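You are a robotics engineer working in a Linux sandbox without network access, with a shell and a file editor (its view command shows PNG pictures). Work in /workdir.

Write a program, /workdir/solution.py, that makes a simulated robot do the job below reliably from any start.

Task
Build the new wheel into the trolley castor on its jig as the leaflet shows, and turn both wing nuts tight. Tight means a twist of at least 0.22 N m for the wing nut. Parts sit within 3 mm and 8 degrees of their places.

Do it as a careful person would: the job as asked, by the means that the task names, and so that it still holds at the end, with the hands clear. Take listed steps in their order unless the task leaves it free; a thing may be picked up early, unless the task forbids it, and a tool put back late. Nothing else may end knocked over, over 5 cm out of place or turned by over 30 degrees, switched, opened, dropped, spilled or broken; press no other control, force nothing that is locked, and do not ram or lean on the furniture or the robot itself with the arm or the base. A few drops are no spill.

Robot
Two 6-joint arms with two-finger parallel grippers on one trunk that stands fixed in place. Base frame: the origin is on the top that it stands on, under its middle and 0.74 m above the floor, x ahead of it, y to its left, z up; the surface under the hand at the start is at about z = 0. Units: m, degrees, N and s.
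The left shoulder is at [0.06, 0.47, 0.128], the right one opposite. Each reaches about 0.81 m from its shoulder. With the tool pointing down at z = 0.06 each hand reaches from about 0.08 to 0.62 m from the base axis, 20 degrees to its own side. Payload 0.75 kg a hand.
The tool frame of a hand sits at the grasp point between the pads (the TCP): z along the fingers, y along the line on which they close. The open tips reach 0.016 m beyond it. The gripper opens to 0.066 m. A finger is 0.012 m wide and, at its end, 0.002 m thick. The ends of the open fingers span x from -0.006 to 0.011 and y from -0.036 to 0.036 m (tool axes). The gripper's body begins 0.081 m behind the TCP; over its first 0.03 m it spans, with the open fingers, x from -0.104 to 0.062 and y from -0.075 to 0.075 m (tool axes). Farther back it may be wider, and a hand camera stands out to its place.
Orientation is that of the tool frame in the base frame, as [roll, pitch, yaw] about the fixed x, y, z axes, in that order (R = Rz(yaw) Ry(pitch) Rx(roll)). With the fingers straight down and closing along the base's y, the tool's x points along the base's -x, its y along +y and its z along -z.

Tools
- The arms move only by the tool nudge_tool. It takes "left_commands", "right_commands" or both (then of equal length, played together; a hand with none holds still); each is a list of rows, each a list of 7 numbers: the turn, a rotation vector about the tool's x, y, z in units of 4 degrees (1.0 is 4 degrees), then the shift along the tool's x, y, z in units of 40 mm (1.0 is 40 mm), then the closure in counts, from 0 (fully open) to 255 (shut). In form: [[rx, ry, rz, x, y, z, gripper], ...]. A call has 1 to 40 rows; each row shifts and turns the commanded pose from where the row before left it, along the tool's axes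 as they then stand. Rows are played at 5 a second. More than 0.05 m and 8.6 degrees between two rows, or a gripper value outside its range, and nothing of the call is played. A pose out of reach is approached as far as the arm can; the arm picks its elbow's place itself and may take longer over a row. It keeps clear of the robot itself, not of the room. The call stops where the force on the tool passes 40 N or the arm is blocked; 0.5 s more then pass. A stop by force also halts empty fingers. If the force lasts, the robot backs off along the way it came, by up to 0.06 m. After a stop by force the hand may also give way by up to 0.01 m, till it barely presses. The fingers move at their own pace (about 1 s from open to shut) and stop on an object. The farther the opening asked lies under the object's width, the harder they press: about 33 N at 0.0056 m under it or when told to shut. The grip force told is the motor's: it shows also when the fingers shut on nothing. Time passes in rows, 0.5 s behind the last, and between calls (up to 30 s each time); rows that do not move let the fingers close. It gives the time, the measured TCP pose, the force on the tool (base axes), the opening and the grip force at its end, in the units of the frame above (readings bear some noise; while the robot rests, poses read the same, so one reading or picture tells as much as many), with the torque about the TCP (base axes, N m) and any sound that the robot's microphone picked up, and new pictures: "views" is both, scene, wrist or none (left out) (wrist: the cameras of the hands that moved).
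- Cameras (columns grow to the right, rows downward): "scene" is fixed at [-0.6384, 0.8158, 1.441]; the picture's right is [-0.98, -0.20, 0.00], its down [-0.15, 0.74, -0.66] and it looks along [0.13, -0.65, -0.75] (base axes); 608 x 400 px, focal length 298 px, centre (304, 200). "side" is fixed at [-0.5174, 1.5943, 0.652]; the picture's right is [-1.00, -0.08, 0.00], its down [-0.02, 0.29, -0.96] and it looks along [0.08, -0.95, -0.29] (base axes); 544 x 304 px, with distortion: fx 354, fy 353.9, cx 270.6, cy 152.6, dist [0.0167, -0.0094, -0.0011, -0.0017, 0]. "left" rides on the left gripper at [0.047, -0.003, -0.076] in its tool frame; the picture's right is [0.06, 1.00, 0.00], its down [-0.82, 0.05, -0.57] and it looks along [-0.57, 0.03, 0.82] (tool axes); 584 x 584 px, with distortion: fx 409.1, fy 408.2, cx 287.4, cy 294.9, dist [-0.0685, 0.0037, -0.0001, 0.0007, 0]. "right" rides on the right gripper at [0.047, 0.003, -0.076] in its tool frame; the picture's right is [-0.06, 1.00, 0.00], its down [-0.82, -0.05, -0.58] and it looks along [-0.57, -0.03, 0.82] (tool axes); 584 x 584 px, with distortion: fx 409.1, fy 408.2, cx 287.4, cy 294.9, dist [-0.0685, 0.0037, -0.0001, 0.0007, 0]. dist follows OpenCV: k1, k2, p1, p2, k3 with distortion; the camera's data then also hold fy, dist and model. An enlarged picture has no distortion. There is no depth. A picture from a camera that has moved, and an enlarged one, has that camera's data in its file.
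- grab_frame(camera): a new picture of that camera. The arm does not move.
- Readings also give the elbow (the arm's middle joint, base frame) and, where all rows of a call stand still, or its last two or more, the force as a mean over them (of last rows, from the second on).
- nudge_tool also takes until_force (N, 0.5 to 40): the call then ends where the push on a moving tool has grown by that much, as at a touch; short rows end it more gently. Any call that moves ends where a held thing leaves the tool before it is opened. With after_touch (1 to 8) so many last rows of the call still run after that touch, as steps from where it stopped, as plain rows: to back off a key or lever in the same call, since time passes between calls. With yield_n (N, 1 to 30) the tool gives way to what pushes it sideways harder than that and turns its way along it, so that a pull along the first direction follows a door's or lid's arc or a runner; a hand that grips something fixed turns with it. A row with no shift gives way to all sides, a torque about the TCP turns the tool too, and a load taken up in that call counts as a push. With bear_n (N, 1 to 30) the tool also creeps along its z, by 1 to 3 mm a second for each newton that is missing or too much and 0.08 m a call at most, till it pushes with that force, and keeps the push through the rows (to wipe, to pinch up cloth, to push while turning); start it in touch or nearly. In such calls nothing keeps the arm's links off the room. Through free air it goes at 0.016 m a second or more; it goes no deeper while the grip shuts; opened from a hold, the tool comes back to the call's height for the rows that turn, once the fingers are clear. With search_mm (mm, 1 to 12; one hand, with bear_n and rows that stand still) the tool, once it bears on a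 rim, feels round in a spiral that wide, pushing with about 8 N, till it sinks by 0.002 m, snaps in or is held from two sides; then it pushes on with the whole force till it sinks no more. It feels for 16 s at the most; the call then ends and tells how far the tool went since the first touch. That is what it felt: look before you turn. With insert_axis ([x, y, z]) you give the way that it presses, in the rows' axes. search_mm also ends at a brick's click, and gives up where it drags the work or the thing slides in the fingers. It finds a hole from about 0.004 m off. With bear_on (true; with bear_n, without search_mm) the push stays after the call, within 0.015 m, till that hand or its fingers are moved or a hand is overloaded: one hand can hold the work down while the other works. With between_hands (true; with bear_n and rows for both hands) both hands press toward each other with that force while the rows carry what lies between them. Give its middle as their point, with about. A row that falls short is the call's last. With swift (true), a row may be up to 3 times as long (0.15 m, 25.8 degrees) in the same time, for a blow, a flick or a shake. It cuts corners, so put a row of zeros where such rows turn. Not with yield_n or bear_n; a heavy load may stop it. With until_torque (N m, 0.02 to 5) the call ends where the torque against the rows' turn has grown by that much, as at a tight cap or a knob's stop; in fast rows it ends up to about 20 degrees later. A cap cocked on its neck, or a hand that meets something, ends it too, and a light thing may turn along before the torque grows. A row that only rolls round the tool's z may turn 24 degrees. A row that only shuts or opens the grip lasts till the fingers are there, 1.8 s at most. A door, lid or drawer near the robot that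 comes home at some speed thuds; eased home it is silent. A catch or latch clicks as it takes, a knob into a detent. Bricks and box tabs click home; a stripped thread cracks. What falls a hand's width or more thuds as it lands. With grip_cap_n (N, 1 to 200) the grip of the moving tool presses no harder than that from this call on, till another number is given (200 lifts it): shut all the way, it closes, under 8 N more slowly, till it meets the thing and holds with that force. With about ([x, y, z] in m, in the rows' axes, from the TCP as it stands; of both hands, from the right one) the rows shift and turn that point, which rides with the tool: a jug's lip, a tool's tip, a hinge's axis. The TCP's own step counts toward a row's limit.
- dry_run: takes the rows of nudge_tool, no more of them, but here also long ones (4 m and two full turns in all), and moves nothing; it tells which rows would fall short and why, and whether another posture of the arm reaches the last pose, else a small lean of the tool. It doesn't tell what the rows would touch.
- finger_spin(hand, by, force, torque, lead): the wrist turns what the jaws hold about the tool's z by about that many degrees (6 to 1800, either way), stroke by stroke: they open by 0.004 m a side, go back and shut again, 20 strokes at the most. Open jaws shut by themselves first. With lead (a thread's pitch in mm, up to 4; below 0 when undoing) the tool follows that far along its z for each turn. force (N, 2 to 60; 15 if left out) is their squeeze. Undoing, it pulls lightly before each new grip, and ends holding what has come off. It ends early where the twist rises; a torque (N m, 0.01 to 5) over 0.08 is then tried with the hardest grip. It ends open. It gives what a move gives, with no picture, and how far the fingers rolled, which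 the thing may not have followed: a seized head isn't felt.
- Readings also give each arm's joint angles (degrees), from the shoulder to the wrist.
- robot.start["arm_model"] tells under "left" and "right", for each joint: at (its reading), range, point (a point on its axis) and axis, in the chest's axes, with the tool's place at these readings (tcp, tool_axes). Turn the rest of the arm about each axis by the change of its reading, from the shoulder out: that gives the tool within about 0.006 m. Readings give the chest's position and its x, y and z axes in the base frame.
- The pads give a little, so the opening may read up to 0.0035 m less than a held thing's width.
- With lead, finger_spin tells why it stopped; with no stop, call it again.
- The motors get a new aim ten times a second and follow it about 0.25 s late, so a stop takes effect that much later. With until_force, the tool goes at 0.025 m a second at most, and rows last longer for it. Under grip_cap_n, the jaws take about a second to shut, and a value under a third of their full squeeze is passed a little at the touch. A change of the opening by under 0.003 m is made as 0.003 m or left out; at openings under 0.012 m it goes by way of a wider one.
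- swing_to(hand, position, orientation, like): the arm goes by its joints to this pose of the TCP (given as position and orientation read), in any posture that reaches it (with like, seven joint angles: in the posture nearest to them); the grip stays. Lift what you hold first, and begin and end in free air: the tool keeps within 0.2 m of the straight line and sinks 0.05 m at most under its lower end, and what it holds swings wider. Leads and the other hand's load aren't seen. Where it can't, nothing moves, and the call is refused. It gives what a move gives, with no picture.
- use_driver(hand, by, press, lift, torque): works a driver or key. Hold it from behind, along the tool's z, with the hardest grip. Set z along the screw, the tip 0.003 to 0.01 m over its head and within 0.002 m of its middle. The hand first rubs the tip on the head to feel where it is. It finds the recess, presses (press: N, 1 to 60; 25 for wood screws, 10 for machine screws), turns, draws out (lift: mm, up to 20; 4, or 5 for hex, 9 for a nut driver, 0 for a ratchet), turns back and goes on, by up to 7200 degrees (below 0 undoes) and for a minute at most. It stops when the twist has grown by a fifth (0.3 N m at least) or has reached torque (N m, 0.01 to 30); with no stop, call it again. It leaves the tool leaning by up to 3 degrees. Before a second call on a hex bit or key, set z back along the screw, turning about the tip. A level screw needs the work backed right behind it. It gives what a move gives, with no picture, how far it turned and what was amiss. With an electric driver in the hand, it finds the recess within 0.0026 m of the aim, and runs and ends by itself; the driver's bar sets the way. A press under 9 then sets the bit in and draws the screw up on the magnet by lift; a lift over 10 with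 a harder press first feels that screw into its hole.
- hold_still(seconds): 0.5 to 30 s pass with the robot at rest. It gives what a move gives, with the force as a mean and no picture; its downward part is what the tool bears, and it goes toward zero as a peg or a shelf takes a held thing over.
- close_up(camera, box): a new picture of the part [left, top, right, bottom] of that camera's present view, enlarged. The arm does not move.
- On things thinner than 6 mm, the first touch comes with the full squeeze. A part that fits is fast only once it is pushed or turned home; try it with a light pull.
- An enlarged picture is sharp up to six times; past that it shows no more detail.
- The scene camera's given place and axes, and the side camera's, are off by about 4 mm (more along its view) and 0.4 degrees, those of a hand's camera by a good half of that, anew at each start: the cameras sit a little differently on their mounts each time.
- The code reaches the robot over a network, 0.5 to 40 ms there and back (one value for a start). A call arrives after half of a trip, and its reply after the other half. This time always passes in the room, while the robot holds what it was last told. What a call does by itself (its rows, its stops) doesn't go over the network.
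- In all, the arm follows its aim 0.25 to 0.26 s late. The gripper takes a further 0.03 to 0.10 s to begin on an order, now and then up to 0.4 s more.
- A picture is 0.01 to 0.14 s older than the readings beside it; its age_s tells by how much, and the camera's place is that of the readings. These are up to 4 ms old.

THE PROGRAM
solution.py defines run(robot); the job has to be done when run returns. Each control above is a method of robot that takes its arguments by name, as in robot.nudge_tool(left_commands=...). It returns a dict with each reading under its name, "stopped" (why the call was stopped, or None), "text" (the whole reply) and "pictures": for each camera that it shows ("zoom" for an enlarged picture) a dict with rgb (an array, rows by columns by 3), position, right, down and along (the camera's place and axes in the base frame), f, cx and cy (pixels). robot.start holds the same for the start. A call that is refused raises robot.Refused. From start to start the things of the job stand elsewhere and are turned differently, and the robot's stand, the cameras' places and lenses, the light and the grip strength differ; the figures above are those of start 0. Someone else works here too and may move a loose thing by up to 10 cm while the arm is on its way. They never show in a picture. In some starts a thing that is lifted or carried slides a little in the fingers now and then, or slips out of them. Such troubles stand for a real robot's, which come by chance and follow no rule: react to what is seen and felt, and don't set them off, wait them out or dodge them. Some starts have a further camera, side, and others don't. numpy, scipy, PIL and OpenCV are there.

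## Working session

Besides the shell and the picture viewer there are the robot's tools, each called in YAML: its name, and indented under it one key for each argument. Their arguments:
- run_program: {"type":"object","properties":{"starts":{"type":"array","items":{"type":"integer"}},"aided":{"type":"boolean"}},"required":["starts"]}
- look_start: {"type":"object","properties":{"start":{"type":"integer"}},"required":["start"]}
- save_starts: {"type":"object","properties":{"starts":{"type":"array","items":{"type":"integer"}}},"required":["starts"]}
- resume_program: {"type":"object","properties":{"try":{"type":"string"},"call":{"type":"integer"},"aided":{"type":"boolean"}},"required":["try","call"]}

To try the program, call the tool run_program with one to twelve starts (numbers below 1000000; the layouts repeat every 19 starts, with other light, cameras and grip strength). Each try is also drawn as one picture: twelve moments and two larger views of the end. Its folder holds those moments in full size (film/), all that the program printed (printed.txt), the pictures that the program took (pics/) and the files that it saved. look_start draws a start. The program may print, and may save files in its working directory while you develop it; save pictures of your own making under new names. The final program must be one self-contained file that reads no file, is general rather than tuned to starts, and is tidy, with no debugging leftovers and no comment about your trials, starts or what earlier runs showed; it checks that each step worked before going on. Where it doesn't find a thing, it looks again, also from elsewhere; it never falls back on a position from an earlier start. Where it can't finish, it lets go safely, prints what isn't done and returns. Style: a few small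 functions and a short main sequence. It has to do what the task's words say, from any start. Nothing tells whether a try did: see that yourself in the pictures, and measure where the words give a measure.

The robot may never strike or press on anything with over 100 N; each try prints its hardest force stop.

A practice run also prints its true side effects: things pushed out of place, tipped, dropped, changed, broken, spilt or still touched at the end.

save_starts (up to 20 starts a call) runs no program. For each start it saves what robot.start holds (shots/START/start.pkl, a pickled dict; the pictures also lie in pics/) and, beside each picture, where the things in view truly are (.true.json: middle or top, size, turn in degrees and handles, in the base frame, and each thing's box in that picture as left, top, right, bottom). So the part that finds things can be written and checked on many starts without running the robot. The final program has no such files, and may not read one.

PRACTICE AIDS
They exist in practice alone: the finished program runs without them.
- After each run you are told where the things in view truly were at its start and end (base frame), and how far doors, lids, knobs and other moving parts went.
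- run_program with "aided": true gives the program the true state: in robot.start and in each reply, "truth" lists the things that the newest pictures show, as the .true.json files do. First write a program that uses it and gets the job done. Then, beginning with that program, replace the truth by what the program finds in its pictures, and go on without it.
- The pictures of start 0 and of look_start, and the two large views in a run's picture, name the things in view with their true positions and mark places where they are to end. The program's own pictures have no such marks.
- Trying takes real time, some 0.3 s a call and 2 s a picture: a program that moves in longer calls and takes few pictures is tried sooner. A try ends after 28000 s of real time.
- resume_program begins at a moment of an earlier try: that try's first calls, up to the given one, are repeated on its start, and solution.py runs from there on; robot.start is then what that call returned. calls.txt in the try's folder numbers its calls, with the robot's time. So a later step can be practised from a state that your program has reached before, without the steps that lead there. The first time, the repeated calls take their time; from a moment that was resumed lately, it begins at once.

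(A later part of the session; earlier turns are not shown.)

```bash
cd /workdir/runs/002_start0; ls . pics film; cat calls.txt | cut -c1-200; head -c 2500 printed.txt; grep -A3 "^GO" printed.txt | grep -v '^t:' ; grep -E "^(right|left)_(position|orientation)" printed.txt | head -60
```

```text
.:
calls.txt
film
film.png
log.pkl
pics
printed.txt
solution.py

film:
00_0s.png
01_0s.png
02_5s.png
03_5s.png
04_5s.png
05_5s.png
06_11s.png
07_11s.png
08_11s.png
09_11s.png
10_15s.png
11_15s.png

pics:
000_left.json
000_left.png
000_right.json
000_right.png
000_scene.json
000_scene.png
000_side.json
000_side.png
001_left.json
001_left.png
002_right.json
002_right.png
003_zoom.json
003_zoom.png
004_right.json
004_right.png
005_zoom.json
005_zoom.png
006_zoom.json
006_zoom.png
007_zoom.json
007_zoom.png
008_zoom.json
008_zoom.png
009_right.json
009_right.png
011_right.json
011_right.png
012_right.json
012_right.png
013_right.json
013_right.png
014_left.json
014_left.png
016_left.json
016_left.png
1 1.4 s nudge_tool
2 3.1 s nudge_tool
3 3.2 s close_up
4 4.5 s nudge_tool
5 4.5 s close_up
6 4.5 s close_up
7 4.5 s close_up
8 4.6 s close_up
9 5.5 s nudge_tool
10 7.8 s nudge_tool
11 8.7 s nudge_tool
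12 10.0 s nudge_tool
13 11.4 s nudge_tool
14 12.7 s nudge_tool
15 13.5 s nudge_tool
16 14.2 s nudge_tool
17 14.9 s nudge_tool
['Refused', 'start']
GO left [0.25, 0.25, 0.25] [180.   0. 180.]
t: 1.4
left_position: [0.2513, 0.246, 0.2493]
left_orientation: [-179.7, 0.1, -180.0]
left_contact_force: [1.9, -4.8, 2.1]
left_wrist_torque: [-0.18, -0.08, 0.03]
left_grip_width: 0.0661
left_grip_force: 0.1
left_joint angles: [49.4, -12.3, 0.0, 99.4, 0.1, 92.6, 49.3]
left_elbow: [0.0561, 0.4739, 0.4341]
right_position: [0.3259, -0.1345, 0.2444]
right_orientation: [-179.3, -0.6, -179.7]
right_contact_force: [-1.0, -1.6, -2.2]
right_wrist_torque: [0.16, -0.08, 0.02]
right_grip_width: 0.0661
right_grip_force: 0.0
right_joint angles: [51.6, 14.8, 0.0, 67.4, 0.1, 98.8, 51.3]
right_elbow: [0.1429, -0.365, 0.4029]
left joints allow a turn about the tool's z of: [220.0, -120.0]
chest position: [0.0, 0.0001, 0.1279]
chest axes: [[1.0, 0.0, 0.0], [0.0, 1.0, 0.0], [0.0, 0.0, 1.0]]
GO right [0.27, 0.03, 0.27] [180.  15. 180.]
t: 3.1
left_position: [0.251, 0.2466, 0.2489]
left_orientation: [-179.8, 0.1, 179.9]
left_contact_force: [4.0, -5.3, 1.6]
left_wrist_torque: [-0.14, -0.01, 0.0]
left_grip_width: 0.0661
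left_grip_force: 0.1
left_joint angles: [49.4, -12.4, 0.0, 99.5, 0.1, 92.7, 49.3]
left_elbow: [0.0559, 0.4748, 0.4338]
right_position: [0.2763, 0.005, 0.2676]
right_orientation: [179.9, 12.7, -179.8]
right_contact_force: [-1.2, -3.8, -2.0]
right_wrist_torque: [0.16, -0.05, 0.01]
right_grip_width: 0.0661
right_grip_force: 0.1
right_joint angles: [70.0, 43.1, 0.0, 15.5, -13.2, 116.2, 63.4]
right_elbow: [0.1449, -0.2361, 0.3061]
right hand out of reach, approached as far as the arm can: row 6 (row 6: the arm is stretched; short by 0.028 m and 2.0 degrees)
right joints allow a turn about the tool's z of: [110.0, -230.0]
chest position: [0.0, 0.0001, 0.1279]
chest axes: [[1.0, 0.0, 0.0], [0.0, 1.0, 0.0], [0.0, 0.0, 1.0]]
1.87 times; it has an f, cx and cy of its own
{'position': array([0.2135, 0.0075, 0.3317]), 'right': array([0.0553, 0.9984, 0.0154]), 'down': array([ 0.6713, -0.0486,  0.7396]), 'along': array([ 0.7391, -0.0305, -0.6728]), 'f': 766.1, 'cx': 287.2, 'cy': 85.6, 'age_s': 0.027} (584, 584, 3)
GO right [0.27, 0.03, 0.27] [180.  15. 180.]
t: 4.5
left_position: [0.251, 0.2466, 0.2489]
left_orientation: [-179.8, 0.1, 179.9]
left_contact_force: [3.7, -4.5, 1.4]
left_wrist_torque: [-0.17, -0.03, 0.02]
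left_grip_width: 0.0661
left_grip_force: 0.0
left_joint angles: [49.4, -12.4, 0.0, 99.5, 0.1, 92.7, 49.3]
left_elbow: [0.0559, 0.4748, 0.4338]
right_position: [0.2768, 0.0054, 0.2646]
right_orientatioGO left [0.25, 0.25, 0.25] [180.   0. 180.]
left_position: [0.2513, 0.246, 0.2493]
left_orientation: [-179.7, 0.1, -180.0]
--
GO right [0.27, 0.03, 0.27] [180.  15. 180.]
left_position: [0.251, 0.2466, 0.2489]
left_orientation: [-179.8, 0.1, 179.9]
--
GO right [0.27, 0.03, 0.27] [180.  15. 180.]
left_position: [0.251, 0.2466, 0.2489]
left_orientation: [-179.8, 0.1, 179.9]
--
GO right [0.22, 0.05, 0.2] [180. -25. 180.]
left_position: [0.251, 0.2466, 0.2489]
left_orientation: [-179.8, 0.1, 179.9]
--
GO right [0.22, -0.24, 0.2] [180. -25. 180.]
left_position: [0.251, 0.2466, 0.2489]
left_orientation: [-179.8, 0.1, 179.9]
--
GO right [0.22, -0.24, 0.2] [180. -25. 180.]
left_position: [0.251, 0.2466, 0.2489]
left_orientation: [-179.8, 0.1, 179.9]
--
GO right [0.18, -0.24, 0.2] [180.   0. 180.]
left_position: [0.251, 0.2466, 0.2489]
left_orientation: [-179.8, 0.1, 179.9]
--
GO left [0.22, 0.28, 0.2] [180. -25. 180.]
left_position: [0.2202, 0.2832, 0.2054]
left_orientation: [-179.5, -23.8, -179.9]
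--
GO left [0.22, 0.28, 0.2] [180.   0. 180.]
left_position: [0.2189, 0.2793, 0.1963]
left_orientation: [179.8, -1.6, 179.9]
left_position: [0.2513, 0.246, 0.2493]
left_orientation: [-179.7, 0.1, -180.0]
right_position: [0.3259, -0.1345, 0.2444]
right_orientation: [-179.3, -0.6, -179.7]
left_position: [0.251, 0.2466, 0.2489]
left_orientation: [-179.8, 0.1, 179.9]
right_position: [0.2763, 0.005, 0.2676]
right_orientation: [179.9, 12.7, -179.8]
left_position: [0.251, 0.2466, 0.2489]
left_orientation: [-179.8, 0.1, 179.9]
right_position: [0.2768, 0.0054, 0.2646]
right_orientation: [-179.6, 12.7, -179.9]
left_position: [0.251, 0.2466, 0.2489]
left_orientation: [-179.8, 0.1, 179.9]
right_position: [0.2748, 0.0076, 0.2553]
right_orientation: [-179.0, 11.6, -179.7]
left_position: [0.251, 0.2466, 0.2489]
left_orientation: [-179.8, 0.1, 179.9]
right_position: [0.2224, -0.2404, 0.2016]
right_orientation: [178.6, -24.6, -179.6]
left_position: [0.251, 0.2466, 0.2489]
left_orientation: [-179.8, 0.1, 179.9]
right_position: [0.218, -0.2419, 0.2019]
right_orientation: [179.7, -25.2, 179.9]
left_position: [0.251, 0.2466, 0.2489]
left_orientation: [-179.8, 0.1, 179.9]
right_position: [0.1797, -0.2384, 0.1995]
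right_orientation: [-179.5, -0.8, -179.9]
left_position: [0.2202, 0.2832, 0.2054]
left_orientation: [-179.5, -23.8, -179.9]
right_position: [0.1798, -0.2393, 0.1995]
right_orientation: [-179.4, -0.6, -179.9]
left_position: [0.2189, 0.2793, 0.1963]
left_orientation: [179.8, -1.6, 179.9]
right_position: [0.1798, -0.2393, 0.1995]
right_orientation: [-179.4, -0.6, -179.9]
left_position: [0.2196, 0.2799, 0.196]
left_orientation: [179.7, -1.4, 179.9]
right_position: [0.1797, -0.2393, 0.1995]
right_orientation: [-179.4, -0.6, -179.9]
left_position: [0.2196, 0.2799, 0.196]
left_orientation: [179.7, -1.4, 179.9]
right_position: [0.1797, -0.2393, 0.1995]
right_orientation: [-179.4, -0.6, -179.9]
left_position: [0.2196, 0.2799, 0.196]
left_orientation: [179.7, -1.4, 179.9]
right_position: [0.1797, -0.2393, 0.1995]
right_orientation: [-179.4, -0.6, -179.9]
```

```bash
cd /workdir/runs/002_start0/pics; python3 -c "
import cv2,numpy as np
R=lambda n: cv2.rotate(cv2.imread(n+'.png'),cv2.ROTATE_180)
cv2.imwrite('/workdir/pics/a.png',np.vstack([np.hstack([R('002_right'),R('004_right')]),np.hstack([R('005_zoom'),R('007_zoom')])]))
cv2.imwrite('/workdir/pics/b.png',np.vstack([np.hstack([R('009_right'),R('012_right')]),np.hstack([R('014_left'),R('011_right')])]))
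"
```

```text
(no output)
```

View /workdir/pics/a.png

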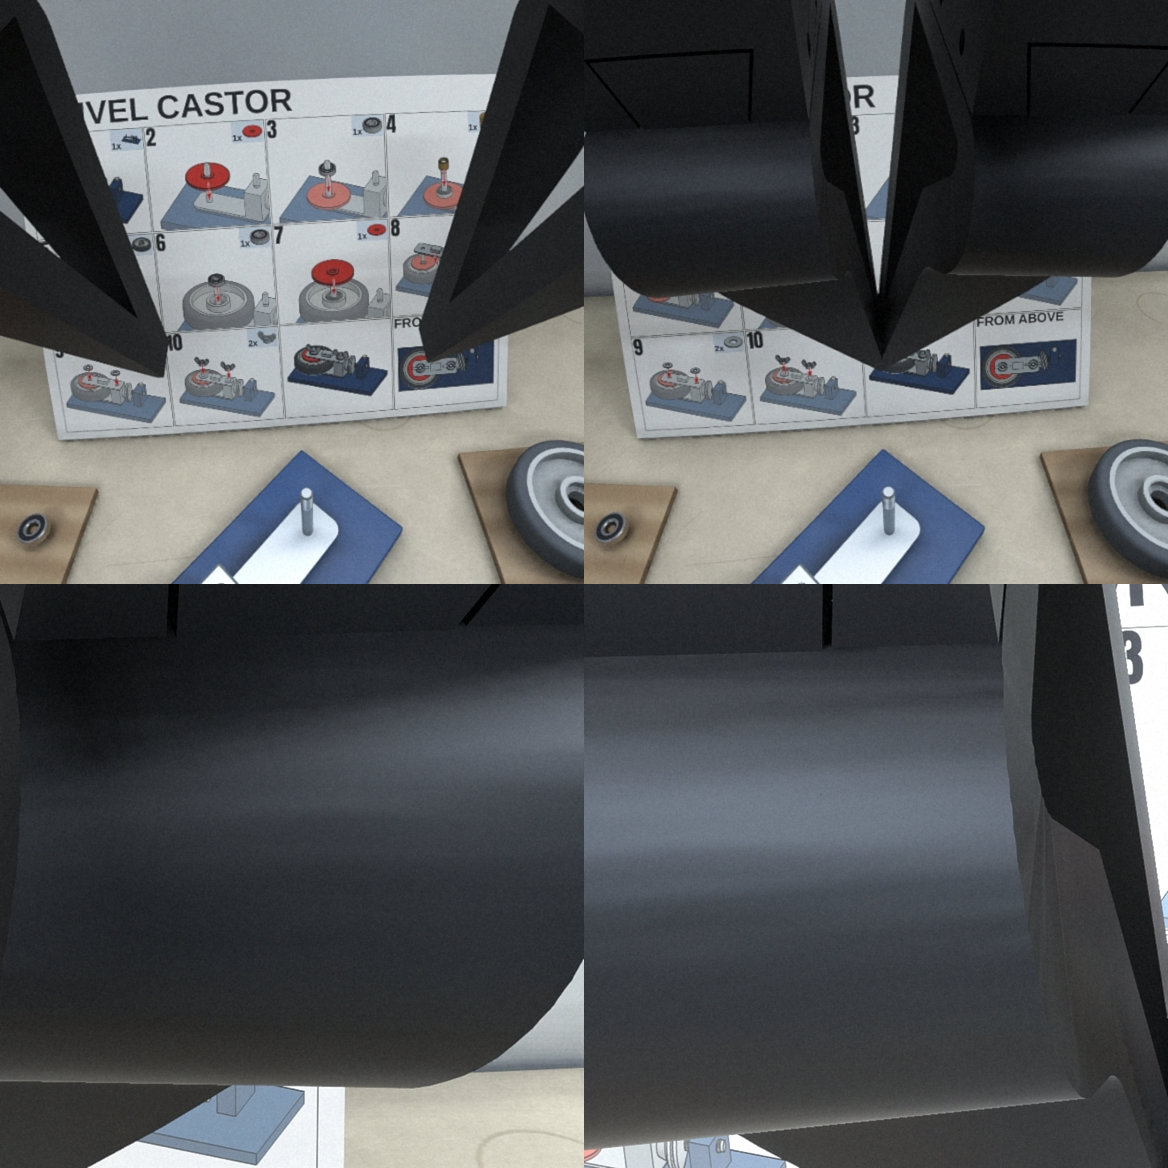

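View /workdir/pics/b.png

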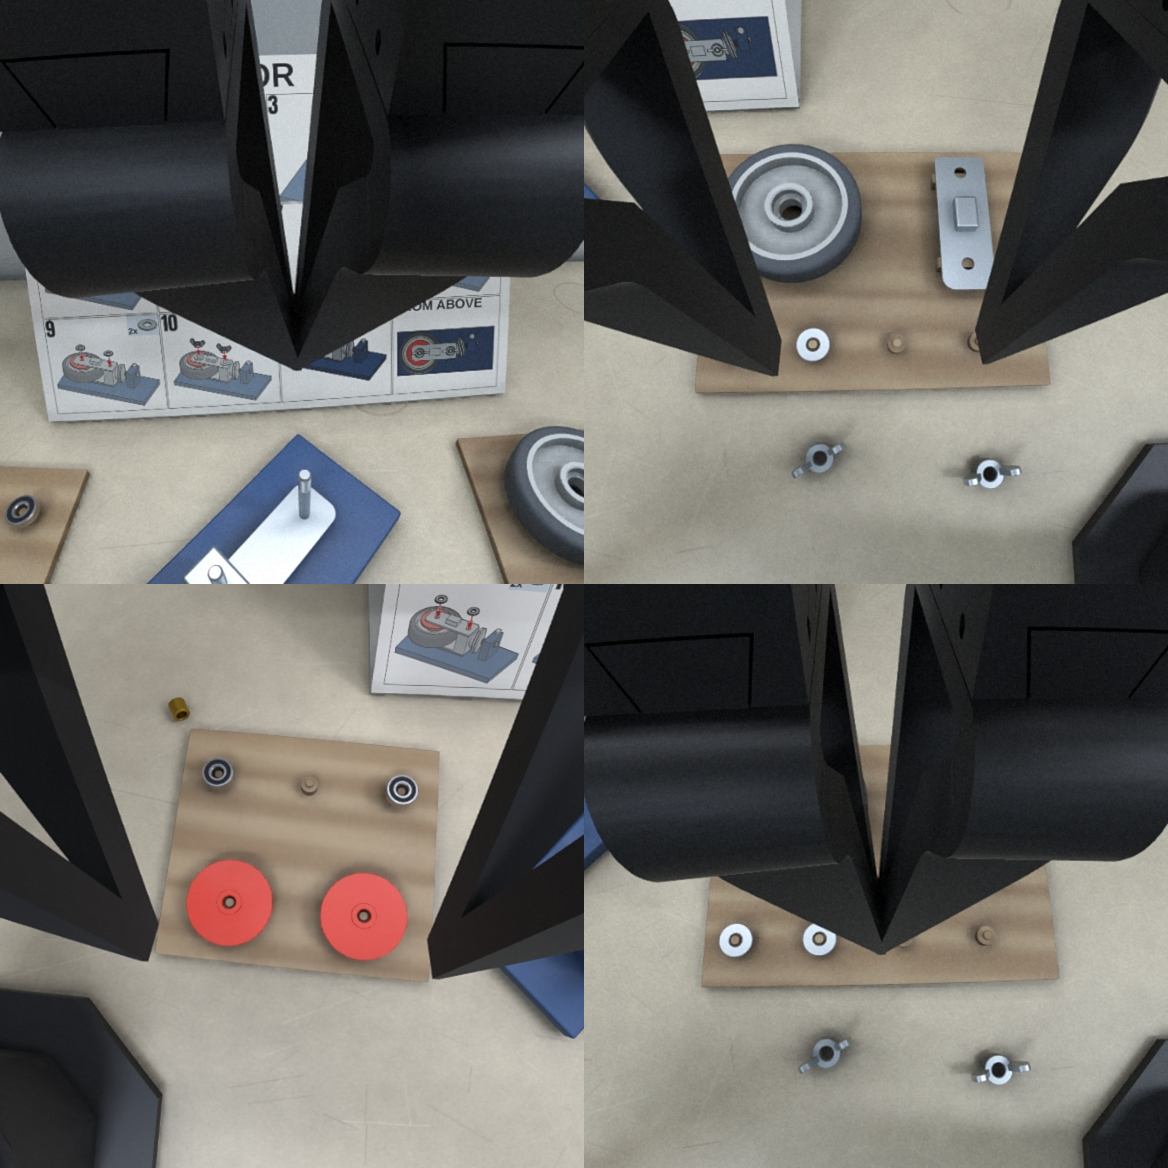

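```bash
cd /workdir; cat > dev/lib0.py <<'EOF'
import numpy as np, pickle, cv2
from scipy.spatial.transform import Rotation as Rot

def pose(r,h):
    return np.array(r[h+'_position']), Rot.from_euler('xyz', r[h+'_orientation'], degrees=True).as_matrix()

def rows_to(p0,R0,p1,R1,g,step=0.03,turn=6):
    rv=Rot.from_matrix(R0.T@R1).as_rotvec()
    n=max(1,int(np.ceil(max(np.linalg.norm(p1-p0)/step, np.degrees(np.linalg.norm(rv))/turn))))
    rows=[];R=R0
    for i in range(n):
        d=R.T@(p1-p0)/n
        rows.append([*(np.degrees(rv)/n/4), *(d/0.04), g])
        R=R@Rot.from_rotvec(rv/n).as_matrix()
    return [[float(x) for x in r] for r in rows]

def down(yaw=0,pitch=0):
    return Rot.from_euler('z',yaw,degrees=True).as_matrix()@Rot.from_euler('y',pitch,degrees=True).as_matrix()@np.diag([-1.,1,-1])

def proj(pic,P):
    d=np.array(P)-pic['position']
    x,y,z=d@pic['right'],d@pic['down'],d@pic['along']
    x/=z;y/=z
    k=pic.get('dist',[0]*5); r2=x*x+y*y; s=1+k[0]*r2+k[1]*r2*r2
    return np.array([pic['cx']+pic['f']*x*s,pic['cy']+pic['f']*y*s])
EOF
cat dev/lib0.py > solution.py; cat >> solution.py <<'EOF'
def run(robot):
    r=robot.start
    log=[]
    cmd={h:pose(r,h) for h in ('left','right')}
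    def go(h,p,R,g=0,views='wrist',tag=''):
        nonlocal r
        p0,R0=cmd[h]; p=np.array(p,float)
        r=robot.nudge_tool(**{h+'_commands':rows_to(p0,R0,p,R,g)},views=views)
        cmd[h]=(p,R)
        pm,Rm=pose(r,h)
        print('GO',h,p,tag,'err mm',((pm-p)*1000).round(1),'rot',np.degrees(Rot.from_matrix(Rm@R.T).as_rotvec()).round(1),r[h+'_contact_force'],r['stopped'],[l for l in r['text'].split('\n') if 'reach' in l])
        log.append((tag,r))
    def zoom(h,box,tag=''):
        z=robot.close_up(camera=h,box=[int(b) for b in box]); log.append((tag,z))
    go('right',[0.25,-0.2,0.2],down(0,0),views='none')
    go('left',[0.33,0.06,0.17],down(0,-20),tag='leaflet')
    for y in (130,250,370):
        for x in (170,290):
            zoom('left',[x,y,x+140,y+140],'leaf')
    go('left',[0.33,0.06,0.24],down(0,-20),tag='leaflet2')
    for y in (200,320):
        for x in (170,290):
            zoom('left',[x,y,x+140,y+140],'leaf')
    go('left',[0.25,0.25,0.16],down(0,0),views='none')
    # side views of the hub board
    go('left',[0.17,0.27,0.08],down(0,-30),tag='hubside')
    go('left',[0.233,0.241,0.06],down(0,0),tag='guardtop')
    go('left',[0.25,0.25,0.16],down(0,0),views='none')
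    go('left',[0.29,0.09,0.16],down(0,0),tag='fork')
    for d in ([0.001,0,0],[0.001,0,0],[0.001,0,0],[0.001,0,0],[0.001,0,0],[-0.001,0,0],[-0.001,0,0],[-0.001,0,0],[-0.001,0,0],[-0.001,0,0],[-0.001,0,0],[0,0.001,0],[0,0.001,0],[0,0.001,0],[0,0.001,0],[0,-0.001,0],[0,-0.001,0],[0,-0.001,0],[0,-0.001,0],[0,-0.001,0],[0,0,-0.002],[0,0,-0.002],[0,0,-0.002],[0,0,0.002],[0,0,0.002],[0,0,0.002],[0,0,0.002]):
        go('left',cmd['left'][0]+d,down(0,0),views='none')
    pickle.dump(log,open('log.pkl','wb'))
EOF
```

```text
(no output)
```

run_program:
  starts: [0]
  aided: true

```text
start 0: the program ran to its end; ended at 33 s after 45 calls; force stops 0; side effects: none; picture: runs/003_start0/film.png
truly, at the start (base frame, m): castor fork middle [0.273, 0.055, 0.041], turned 137.0 degrees; thread guard middle [0.235, 0.331, 0.019], turned 88.0 degrees; thread guard middle [0.233, 0.241, 0.019], turned 88.0 degrees; ball bearing middle [0.326, 0.348, 0.02], turned 88.0 degrees; ball bearing middle [0.322, 0.218, 0.02], turned 88.0 degrees; brass spacer middle [0.383, 0.388, 0.007], turned -61.0 degrees; new trolley wheel middle [0.321, -0.183, 0.027], turned 91.0 degrees; fork side plate middle [0.318, -0.303, 0.026], turned 1.0 degrees; hub parts board middle [0.279, 0.285, 0.01], turned -92.0 degrees; castor leaflet middle [0.513, 0.035, 0.133], turned -88.0 degrees; wheel board middle [0.292, -0.239, 0.01], turned -89.0 degrees
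truly, at the end (base frame, m): castor fork middle [0.273, 0.055, 0.041], turned 137.0 degrees; thread guard middle [0.235, 0.331, 0.019], turned 88.0 degrees; thread guard middle [0.233, 0.241, 0.019], turned 88.0 degrees; ball bearing middle [0.322, 0.218, 0.02], turned 88.0 degrees; new trolley wheel middle [0.321, -0.183, 0.027], turned 91.0 degrees; fork side plate middle [0.318, -0.303, 0.026], turned 1.0 degrees; flat washer middle [0.23, -0.145, 0.017], turned 91.0 degrees; flat washer middle [0.231, -0.2, 0.017], turned 91.0 degrees; wheel board middle [0.292, -0.239, 0.01], turned -89.0 degrees; castor leaflet middle [0.513, 0.035, 0.133], turned -88.0 degrees; hub parts board middle [0.279, 0.285, 0.01], turned -92.0 degrees
.8  0.2] rot [-0.1 -0.2  0.3] [-3.4, 5.6, -3.1] None []
GO left [0.293 0.09  0.16 ]  err mm [-3.2  0.8  0.3] rot [-0.1 -0.2  0.3] [-4.8, 6.6, -2.2] None []
GO left [0.294 0.09  0.16 ]  err mm [-2.8  0.6  0.5] rot [-0.1 -0.2  0.2] [-4.0, 5.4, -2.7] None []
GO left [0.295 0.09  0.16 ]  err mm [-2.4  0.5  0.4] rot [-0.1 -0.2  0.3] [-3.6, 6.6, -2.1] None []
GO left [0.294 0.09  0.16 ]  err mm [-1.4  0.4  0.4] rot [-0.1 -0.2  0.3] [-2.5, 3.0, -1.1] None []
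GO left [0.293 0.09  0.16 ]  err mm [-0.3  0.4  0.4] rot [-0.1 -0.2  0.3] [-2.1, 2.0, -0.5] None []
GO left [0.292 0.09  0.16 ]  err mm [0.7 0.4 0.4] rot [-0.1 -0.2  0.3] [-0.8, 1.8, -0.3] None []
GO left [0.291 0.09  0.16 ]  err mm [0.9 0.  0.5] rot [-0.1 -0.2  0.3] [-1.3, 0.7, 1.0] None []
GO left [0.29 0.09 0.16]  err mm [ 1.6 -0.3  0.5] rot [-0.1 -0.2  0.3] [1.2, -2.4, 0.5] None []
GO left [0.289 0.09  0.16 ]  err mm [ 1.3 -1.   0.5] rot [-0.1 -0.2  0.3] [2.5, -2.5, 2.4] None []
GO left [0.289 0.091 0.16 ]  err mm [ 1.3 -2.   0.4] rot [-0.1 -0.2  0.3] [1.9, -4.1, 1.1] None []
GO left [0.289 0.092 0.16 ]  err mm [ 0.7 -2.2 -1.1] rot [0.1 0.  0.3] [3.0, -3.9, 1.5] None []
GO left [0.289 0.093 0.16 ]  err mm [ 0.3 -2.7 -1.8] rot [0.2 0.  0.3] [3.4, -5.9, 1.3] None []
GO left [0.289 0.094 0.16 ]  err mm [-0.6 -2.5 -4.2] rot [0.6 0.2 0.3] [3.2, -7.1, 1.7] None []
GO left [0.289 0.093 0.16 ]  err mm [-0.6 -1.4 -4.3] rot [0.6 0.2 0.2] [1.8, -2.5, 0.2] None []
GO left [0.289 0.092 0.16 ]  err mm [-0.6 -0.4 -4.3] rot [0.6 0.2 0.2] [0.7, -1.1, -0.3] None []
GO left [0.289 0.091 0.16 ]  err mm [-0.6  0.6 -4.3] rot [0.6 0.2 0.2] [-0.9, 1.2, -1.5] None []
GO left [0.289 0.09  0.16 ]  err mm [-0.3  1.2 -3.7] rot [0.5 0.2 0.3] [-2.3, 3.6, -2.8] None []
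GO left [0.289 0.089 0.16 ]  err mm [-0.2  2.1 -3.2] rot [0.4 0.1 0.3] [-2.7, 4.9, -2.1] None []
GO left [0.289 0.089 0.158]  err mm [-0.2  1.  -0.4] rot [0.2 0.  0.3] [-0.9, 0.6, -0.5] None []
GO left [0.289 0.089 0.156]  err mm [0.5 0.1 1.4] rot [-0.1 -0.1  0.3] [0.3, 0.4, 1.3] None []
GO left [0.289 0.089 0.154]  err mm [ 0.9 -1.   3.5] rot [-0.4 -0.3  0.3] [0.9, -0.7, 1.9] None []
GO left [0.289 0.089 0.156]  err mm [ 0.9 -1.   1.5] rot [-0.4 -0.3  0.3] [-0.6, 1.2, -0.6] None []
GO left [0.289 0.089 0.158]  err mm [ 0.3  0.  -0.5] rot [-0.1 -0.1  0.3] [-1.6, 3.0, -2.2] None []
GO left [0.289 0.089 0.16 ]  err mm [ 0.   0.8 -2. ] rot [0.2 0.  0.3] [-2.8, 4.7, -2.1] None []
GO left [0.289 0.089 0.162]  err mm [ 0.   0.9 -2.5] rot [0.2 0.  0.3] [-3.0, 4.7, -2.1] None []
```

```bash
cd /workdir/runs/003_start0; head -14 printed.txt; ls pics | grep png | tr '\n' ' '; cat > /workdir/dev/sheet.py <<'EOF'
#!/usr/bin/env python3
"""sheet.py out cols size files... : contact sheet, pictures turned by 180 degrees"""
import sys,cv2,numpy as np,os
def sheet(out,ims,cols=3,size=400,names=None,rot=True):
    t=[]
    for i,im in enumerate(ims):
        if rot: im=cv2.rotate(im,cv2.ROTATE_180)
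        h,w=im.shape[:2]; s=size/max(h,w)
        im=cv2.resize(im,(int(w*s),int(h*s)),interpolation=cv2.INTER_AREA if s<1 else cv2.INTER_CUBIC)
        c=np.zeros((size,size,3),np.uint8); c[:im.shape[0],:im.shape[1]]=im
        if names: cv2.putText(c,str(names[i]),(3,14),cv2.FONT_HERSHEY_SIMPLEX,0.45,(0,255,255),1,cv2.LINE_AA)
        t.append(c)
    while len(t)%cols: t.append(np.zeros((size,size,3),np.uint8))
    cv2.imwrite(out,np.vstack([np.hstack(t[i:i+cols]) for i in range(0,len(t),cols)]))
if __name__=='__main__':
    fs=sys.argv[4:]
    sheet(sys.argv[1],[cv2.imread(f) for f in fs],int(sys.argv[2]),int(sys.argv[3]),[os.path.basename(f)[:-4] for f in fs])
EOF
chmod +x /workdir/dev/sheet.py; /workdir/dev/sheet.py /workdir/pics/a.png 4 350 pics/00[2-9]*.png pics/01[0-3]*.png
```

```text
GO right [ 0.25 -0.2   0.2 ]  err mm [ 1.8  0.6 -1.7] rot [-0.3  0.2  0. ] [3.9, 3.7, 2.3] None []
GO left [0.33 0.06 0.17] leaflet err mm [-2.8  2.   0.8] rot [0.1 0.3 0.2] [-4.0, 6.4, -1.5] None []
GO left [0.33 0.06 0.24] leaflet2 err mm [-0.9  2.2  1.4] rot [ 0.1 -0.1  0.1] [-4.1, 8.1, -3.4] None []
GO left [0.25 0.25 0.16]  err mm [ 0.5 -2.3  0.1] rot [ 0.2 -0.1  0. ] [3.6, -4.2, 0.7] None []
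GO left [0.17 0.27 0.08] hubside err mm [ 1.8 -3.   3.6] rot [-0.9 -0.2  0.3] [-0.1, -0.4, 2.4] None []
GO left [0.233 0.241 0.06 ] guardtop err mm [-0.3  1.3  0.8] rot [-0.5 -0.4 -0.3] [-2.7, 4.0, -0.3] None []
GO left [0.25 0.25 0.16]  err mm [-2.5  0.8 -6.9] rot [0.4 0.4 0.3] [0.9, 0.0, -3.3] None []
GO left [0.29 0.09 0.16] fork err mm [-1.2  2.4 -0.6] rot [-0.1 -0.1  0.3] [-3.9, 6.4, -1.8] None []
GO left [0.291 0.09  0.16 ]  err mm [-1.3  1.1  0. ] rot [-0.1 -0.2  0.3] [-4.7, 5.4, -2.8] None []
GO left [0.292 0.09  0.16 ]  err mm [-2.1  0.8  0.2] rot [-0.1 -0.2  0.3] [-3.4, 5.6, -3.1] None []
GO left [0.293 0.09  0.16 ]  err mm [-3.2  0.8  0.3] rot [-0.1 -0.2  0.3] [-4.8, 6.6, -2.2] None []
GO left [0.294 0.09  0.16 ]  err mm [-2.8  0.6  0.5] rot [-0.1 -0.2  0.2] [-4.0, 5.4, -2.7] None []
GO left [0.295 0.09  0.16 ]  err mm [-2.4  0.5  0.4] rot [-0.1 -0.2  0.3] [-3.6, 6.6, -2.1] None []
GO left [0.294 0.09  0.16 ]  err mm [-1.4  0.4  0.4] rot [-0.1 -0.2  0.3] [-2.5, 3.0, -1.1] None []
000_left.png 000_right.png 000_scene.png 000_side.png 002_left.png 003_zoom.png 004_zoom.png 005_zoom.png 006_zoom.png 007_zoom.png 008_zoom.png 009_left.png 010_zoom.png 011_zoom.png 012_zoom.png 013_zoom.png 016_left.png 017_left.png 019_left.png 
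```

View /workdir/pics/a.png

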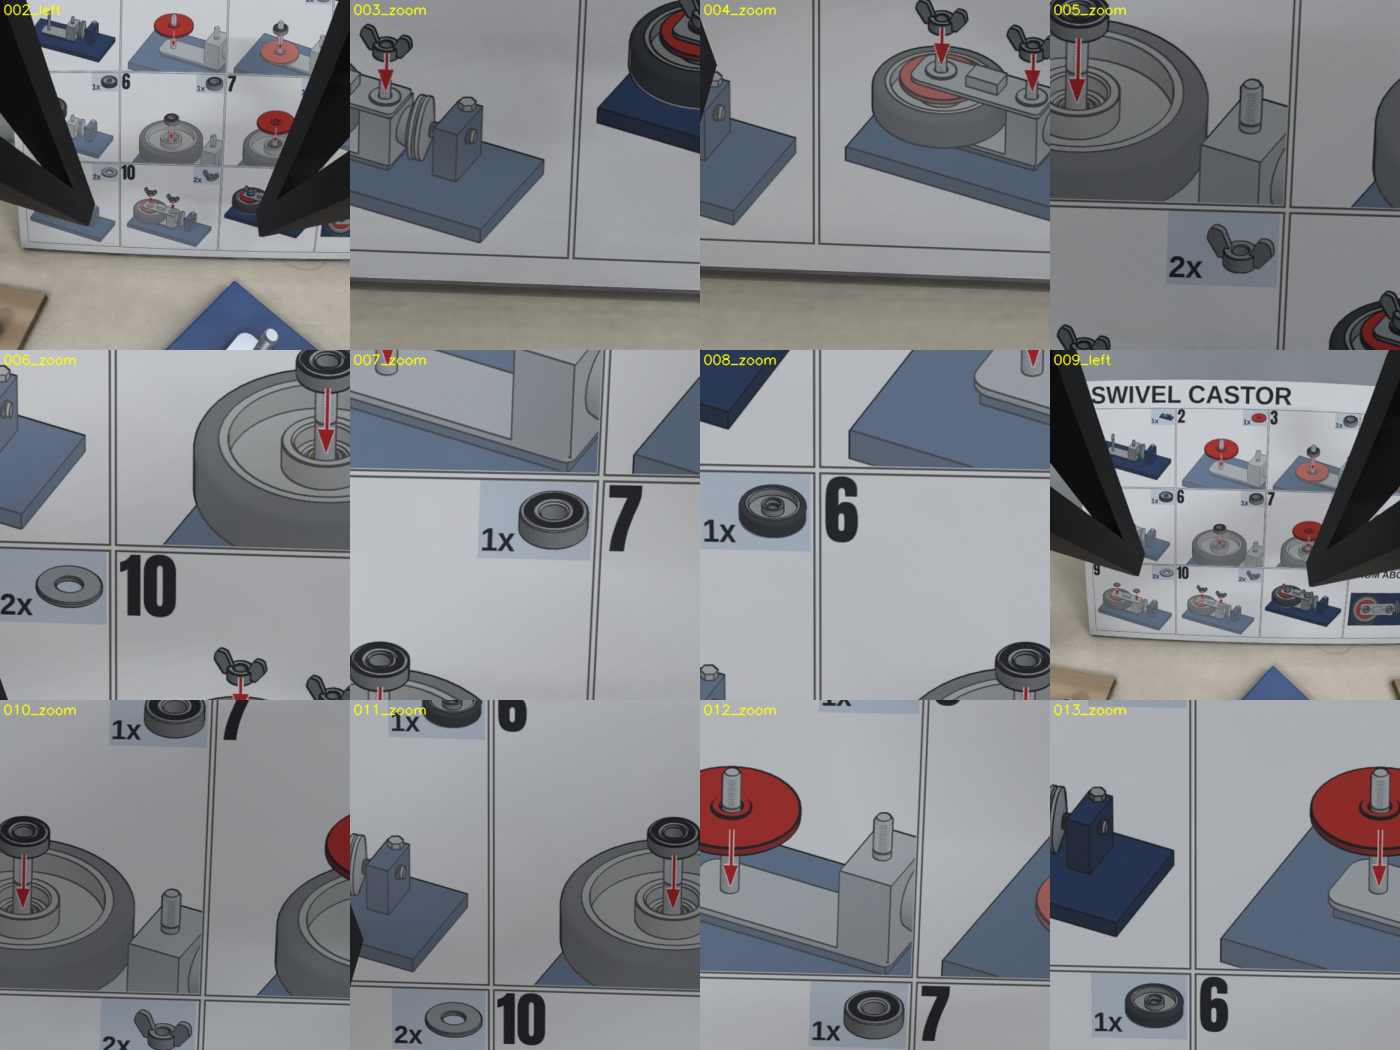

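```bash
cd /workdir/runs/003_start0; /workdir/dev/sheet.py /workdir/pics/a.png 3 500 pics/016_left.png pics/017_left.png pics/019_left.png
```

```text
(no output)
```

View /workdir/pics/a.png

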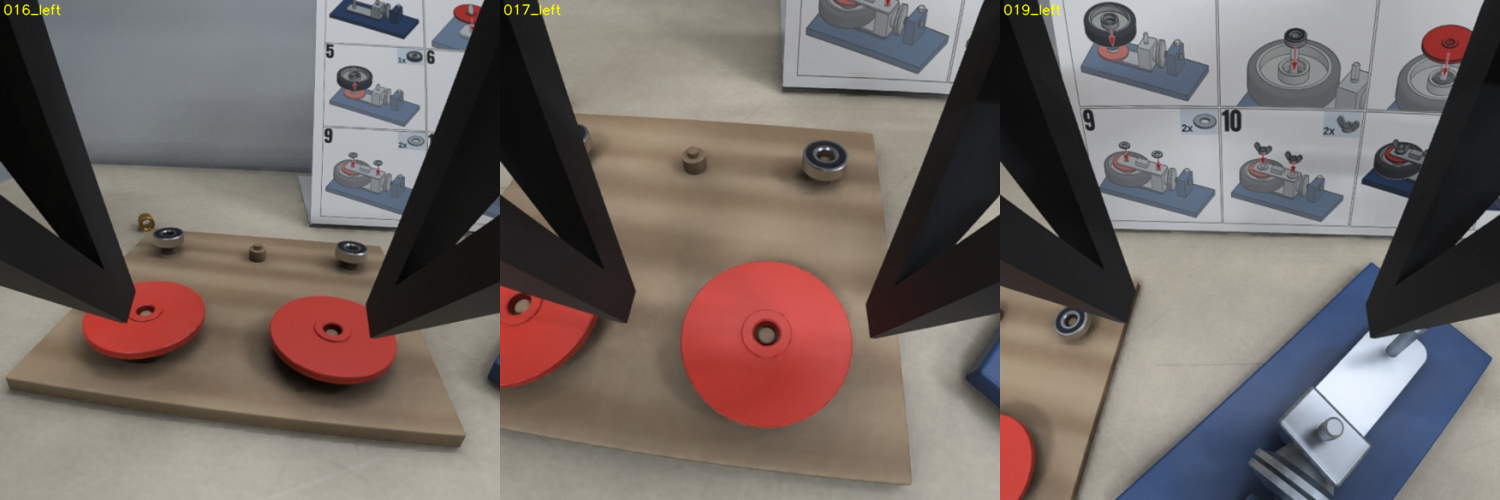

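View /workdir/runs/003_start0/film/11_33s.png

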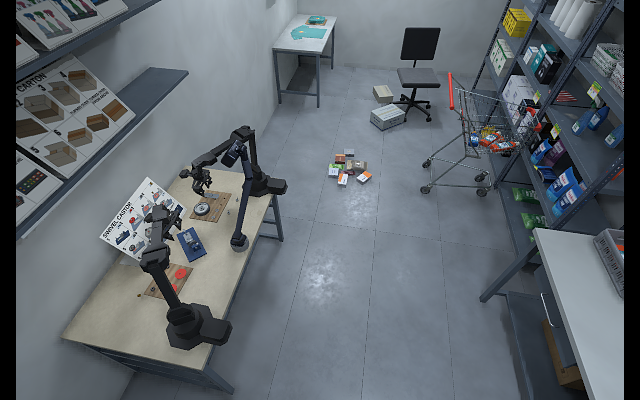

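```bash
cd /workdir; cat dev/lib0.py > solution.py; cat >> solution.py <<'EOF'
def run(robot):
    r=robot.start
    log=[]
    cmd={h:pose(r,h) for h in ('left','right')}
    def go(h,p,R,g=0,views='wrist',tag=''):
        nonlocal r
        p0,R0=cmd[h]; p=np.array(p,float)
        rows=rows_to(p0,R0,p,R,g)
        r=robot.nudge_tool(**{h+'_commands':rows+[[0,0,0,0,0,0,g]]},views=views)
        cmd[h]=(p,R)
        pm,Rm=pose(r,h)
        print('GO',h,p.round(3),tag,'err mm',((pm-p)*1000).round(1),'rot',np.degrees(Rot.from_matrix(Rm@R.T).as_rotvec()).round(1),r[h+'_contact_force'],r['stopped'],[l for l in r['text'].split('\n') if 'reach' in l])
        log.append((tag,r))
    def zoom(h,P,size,tag=''):
        c=proj(r['pictures'][h],P)
        c=np.clip(c,size/2,584-size/2)
        z=robot.close_up(camera=h,box=[int(c[0]-size/2),int(c[1]-size/2),int(c[0]+size/2),int(c[1]+size/2)]); log.append((tag,z))
    def look(h,P,dist,yaw,pitch,tag,size=None):
        R=down(yaw,pitch); cam=np.array([0.047,0,-0.076]); d=np.array([-np.sin(np.radians(24)),0,np.cos(np.radians(24))])
        go(h,np.array(P)-R@(cam+dist*d),R,tag=tag)
        if size: zoom(h,P,size,tag+'_z')
    go('right',[0.25,-0.25,0.2],down(0,0),views='none')
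    J=[0.273,0.055,0.03]
    for yaw,pitch,dist in ((0,15,0.27),(-45,0,0.25),(-90,0,0.25),(-135,0,0.25),(-135,-25,0.24),(-90,-30,0.24),(-45,-30,0.24),(0,-20,0.25),(45,0,0.25),(-45,20,0.27)):
        look('left',J,dist,yaw,pitch,'jig',250)
    look('left',[0.318,0.013,0.06],0.17,-100,-35,'axle',160)
    look('left',[0.318,0.013,0.06],0.17,-45,10,'axle',160)
    go('left',[0.25,0.25,0.2],down(0,0),views='none')
    for P,t,s in (([0.233,0.241,0.02],'guard',260),([0.322,0.218,0.02],'bearing',130),([0.383,0.388,0.007],'spacer',130)):
        look('left',P,0.16,0,20,t,s)
        look('left',P,0.16,0,-35,t,s)
    go('left',[0.25,0.25,0.2],down(0,0),views='none')
    for P,t,s in (([0.321,-0.183,0.03],'wheel',300),([0.318,-0.303,0.026],'plate',300),([0.23,-0.145,0.017],'washer',130),([0.159,-0.205,0.01],'nut',160)):
        look('right',P,0.17,30,20,t,s)
        look('right',P,0.17,30,-35,t,s)
        go('right',cmd['right'][0]+[0,0,0.05],down(30,-35),views='none')
        look('right',P,0.17,100,-30,t,s)
    go('right',[0.25,-0.25,0.2],down(0,0),views='none')
    pickle.dump(log,open('log.pkl','wb'))
EOF
```

```text
(no output)
```

run_program:
  starts: [0]
  aided: true

```text
start 0: the program ran to its end; ended at 99 s after 68 calls; force stops 0; side effects: none; picture: runs/004_start0/film.png
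truly, at the start (base frame, m): castor fork middle [0.273, 0.055, 0.041], turned 137.0 degrees; thread guard middle [0.235, 0.331, 0.019], turned 88.0 degrees; thread guard middle [0.233, 0.241, 0.019], turned 88.0 degrees; ball bearing middle [0.326, 0.348, 0.02], turned 88.0 degrees; ball bearing middle [0.322, 0.218, 0.02], turned 88.0 degrees; brass spacer middle [0.383, 0.388, 0.007], turned -61.0 degrees; new trolley wheel middle [0.321, -0.183, 0.027], turned 91.0 degrees; fork side plate middle [0.318, -0.303, 0.026], turned 1.0 degrees; hub parts board middle [0.279, 0.285, 0.01], turned -92.0 degrees; castor leaflet middle [0.513, 0.035, 0.133], turned -88.0 degrees; wheel board middle [0.292, -0.239, 0.01], turned -89.0 degrees
truly, at the end (base frame, m): castor fork middle [0.273, 0.055, 0.041], turned 137.0 degrees; thread guard middle [0.235, 0.331, 0.019], turned 88.0 degrees; thread guard middle [0.233, 0.241, 0.019], turned 88.0 degrees; ball bearing middle [0.326, 0.348, 0.02], turned 88.0 degrees; brass spacer middle [0.383, 0.388, 0.007], turned -61.0 degrees; new trolley wheel middle [0.321, -0.183, 0.027], turned 91.0 degrees; fork side plate middle [0.318, -0.303, 0.026], turned 1.0 degrees; flat washer middle [0.23, -0.145, 0.017], turned 91.0 degrees; flat washer middle [0.231, -0.2, 0.017], turned 91.0 degrees; wing nut middle [0.159, -0.205, 0.01], turned -60.0 degrees; hub parts board middle [0.279, 0.285, 0.01], turned -92.0 degrees; wheel board middle [0.292, -0.239, 0.01], turned -89.0 degrees; castor leaflet middle [0.513, 0.035, 0.133], turned -88.0 degrees
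 guard err mm [ 0.9 -0.7  3.8] rot [-0.4 -0.9 -0.1] [1.6, 0.1, 2.8] None []
GO left [0.178 0.241 0.067] guard err mm [ 2.  -3.1  2.2] rot [-1.2 -0.4  0.4] [0.0, -0.1, 1.6] None []
GO left [0.329 0.218 0.092] bearing err mm [-1.6  1.3 -0.2] rot [-0.4 -0.1  0.1] [-5.3, 4.2, -1.5] None []
GO left [0.267 0.218 0.067] bearing err mm [ 1.6 -2.3 -0.9] rot [-0.2  0.1  0.1] [1.4, -4.0, -0.9] None []
GO left [0.39  0.388 0.079] spacer err mm [-1.9 -0.6 -1.5] rot [-0.6  0.   0.2] [-5.1, 1.3, -0.2] None []
GO left [0.328 0.388 0.054] spacer err mm [ 2.2 -1.  -1. ] rot [-0.4  0.1  0.3] [4.3, -2.3, 0.2] None []
GO left [0.25 0.25 0.2 ]  err mm [-1.   3.6 -1. ] rot [-0.2 -0.3 -0. ] [-3.1, 3.7, -1.9] None []
GO right [ 0.326 -0.18   0.112] wheel err mm [-1.3 -0.6  1.5] rot [ 0.3 -0.5 -0. ] [-4.1, -4.6, -1.7] None []
GO right [ 0.266 -0.215  0.082] wheel err mm [ 1.6  0.2 -0.3] rot [-0.4  0.  -0.3] [2.1, 4.4, -0.4] None []
GO right [ 0.266 -0.215  0.132]  err mm [-0.2 -2.2 -4.7] rot [-0.6  0.1 -0.2] [0.9, 0.8, -2.8] None []
GO right [ 0.331 -0.241  0.088] wheel err mm [-2.6  0.5  0.9] rot [0.5 0.  0.1] [-3.5, -0.6, 0.6] None []
GO right [ 0.323 -0.3    0.108] plate err mm [-1.6  1.2  0.4] rot [0.6 0.  0.5] [-4.2, -2.7, -1.3] None []
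GO right [ 0.263 -0.335  0.078] plate err mm [1.4 0.7 0.6] rot [0.5 0.2 0.1] [3.8, 1.6, 0.9] None []
GO right [ 0.263 -0.335  0.128]  err mm [-1.  -1.5 -4.2] rot [0.1 0.3 0.2] [0.6, 0.3, -2.9] None []
GO right [ 0.328 -0.361  0.084] plate err mm [-2.5  2.5  0.6] rot [ 0.7  0.  -0.1] [-2.8, -0.4, -0.6] None []
GO right [ 0.235 -0.142  0.099] washer err mm [-0.3 -1.5  1.8] rot [ 0.2 -0.3  0.3] [-2.2, -5.1, 0.6] None []
GO right [ 0.175 -0.177  0.069] washer err mm [ 1.9  0.4 -0.4] rot [-0.3 -0.3 -0.3] [1.2, 4.7, -0.6] None []
GO right [ 0.175 -0.177  0.119]  err mm [ 0.1 -2.9 -3.9] rot [-0.6 -0.2  0.1] [0.3, 0.6, -2.5] None []
GO right [ 0.24  -0.203  0.075] washer err mm [-2.5 -0.5  1.3] rot [ 0.4 -0.   0.3] [-3.6, -2.4, -0.7] None []
GO right [ 0.164 -0.202  0.092] nut err mm [ 0.5 -1.7  1.3] rot [ 0.4 -0.6  0.2] [-1.2, -4.1, -0.1] None []
GO right [ 0.104 -0.237  0.062] nut err mm [1.8 2.4 2.8] rot [ 0.9 -0.2  0.2] [1.1, 0.7, 0.8] None []
GO right [ 0.104 -0.237  0.112]  err mm [ 2.  -3.1 -3.7] rot [-0.1 -0.9  0.1] [1.1, 0.8, -4.1] None []
GO right [ 0.169 -0.263  0.068] nut err mm [-2.1 -0.3 -0.3] rot [ 0.4 -0.4  0.4] [-4.7, -1.3, -1.2] None []
GO right [ 0.25 -0.25  0.2 ]  err mm [-1.7 -1.1  0.4] rot [0.5 0.  0.8] [-3.7, -3.2, -3.1] None []
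```

```bash
cd /workdir/runs/004_start0; ls pics | grep zoom.png | tr '\n' ' '; Z=($(ls pics/*zoom.png)); /workdir/dev/sheet.py /workdir/pics/a.png 4 380 ${Z[@]:0:12};  /workdir/dev/sheet.py /workdir/pics/b.png 6 260 ${Z[@]:12:18}
```

```text
003_zoom.png 006_zoom.png 008_zoom.png 010_zoom.png 013_zoom.png 015_zoom.png 017_zoom.png 020_zoom.png 022_zoom.png 025_zoom.png 027_zoom.png 030_zoom.png 033_zoom.png 036_zoom.png 038_zoom.png 041_zoom.png 043_zoom.png 046_zoom.png 049_zoom.png 052_zoom.png 055_zoom.png 058_zoom.png 060_zoom.png 064_zoom.png 066_zoom.png 069_zoom.png 072_zoom.png 075_zoom.png 077_zoom.png 081_zoom.png 
```

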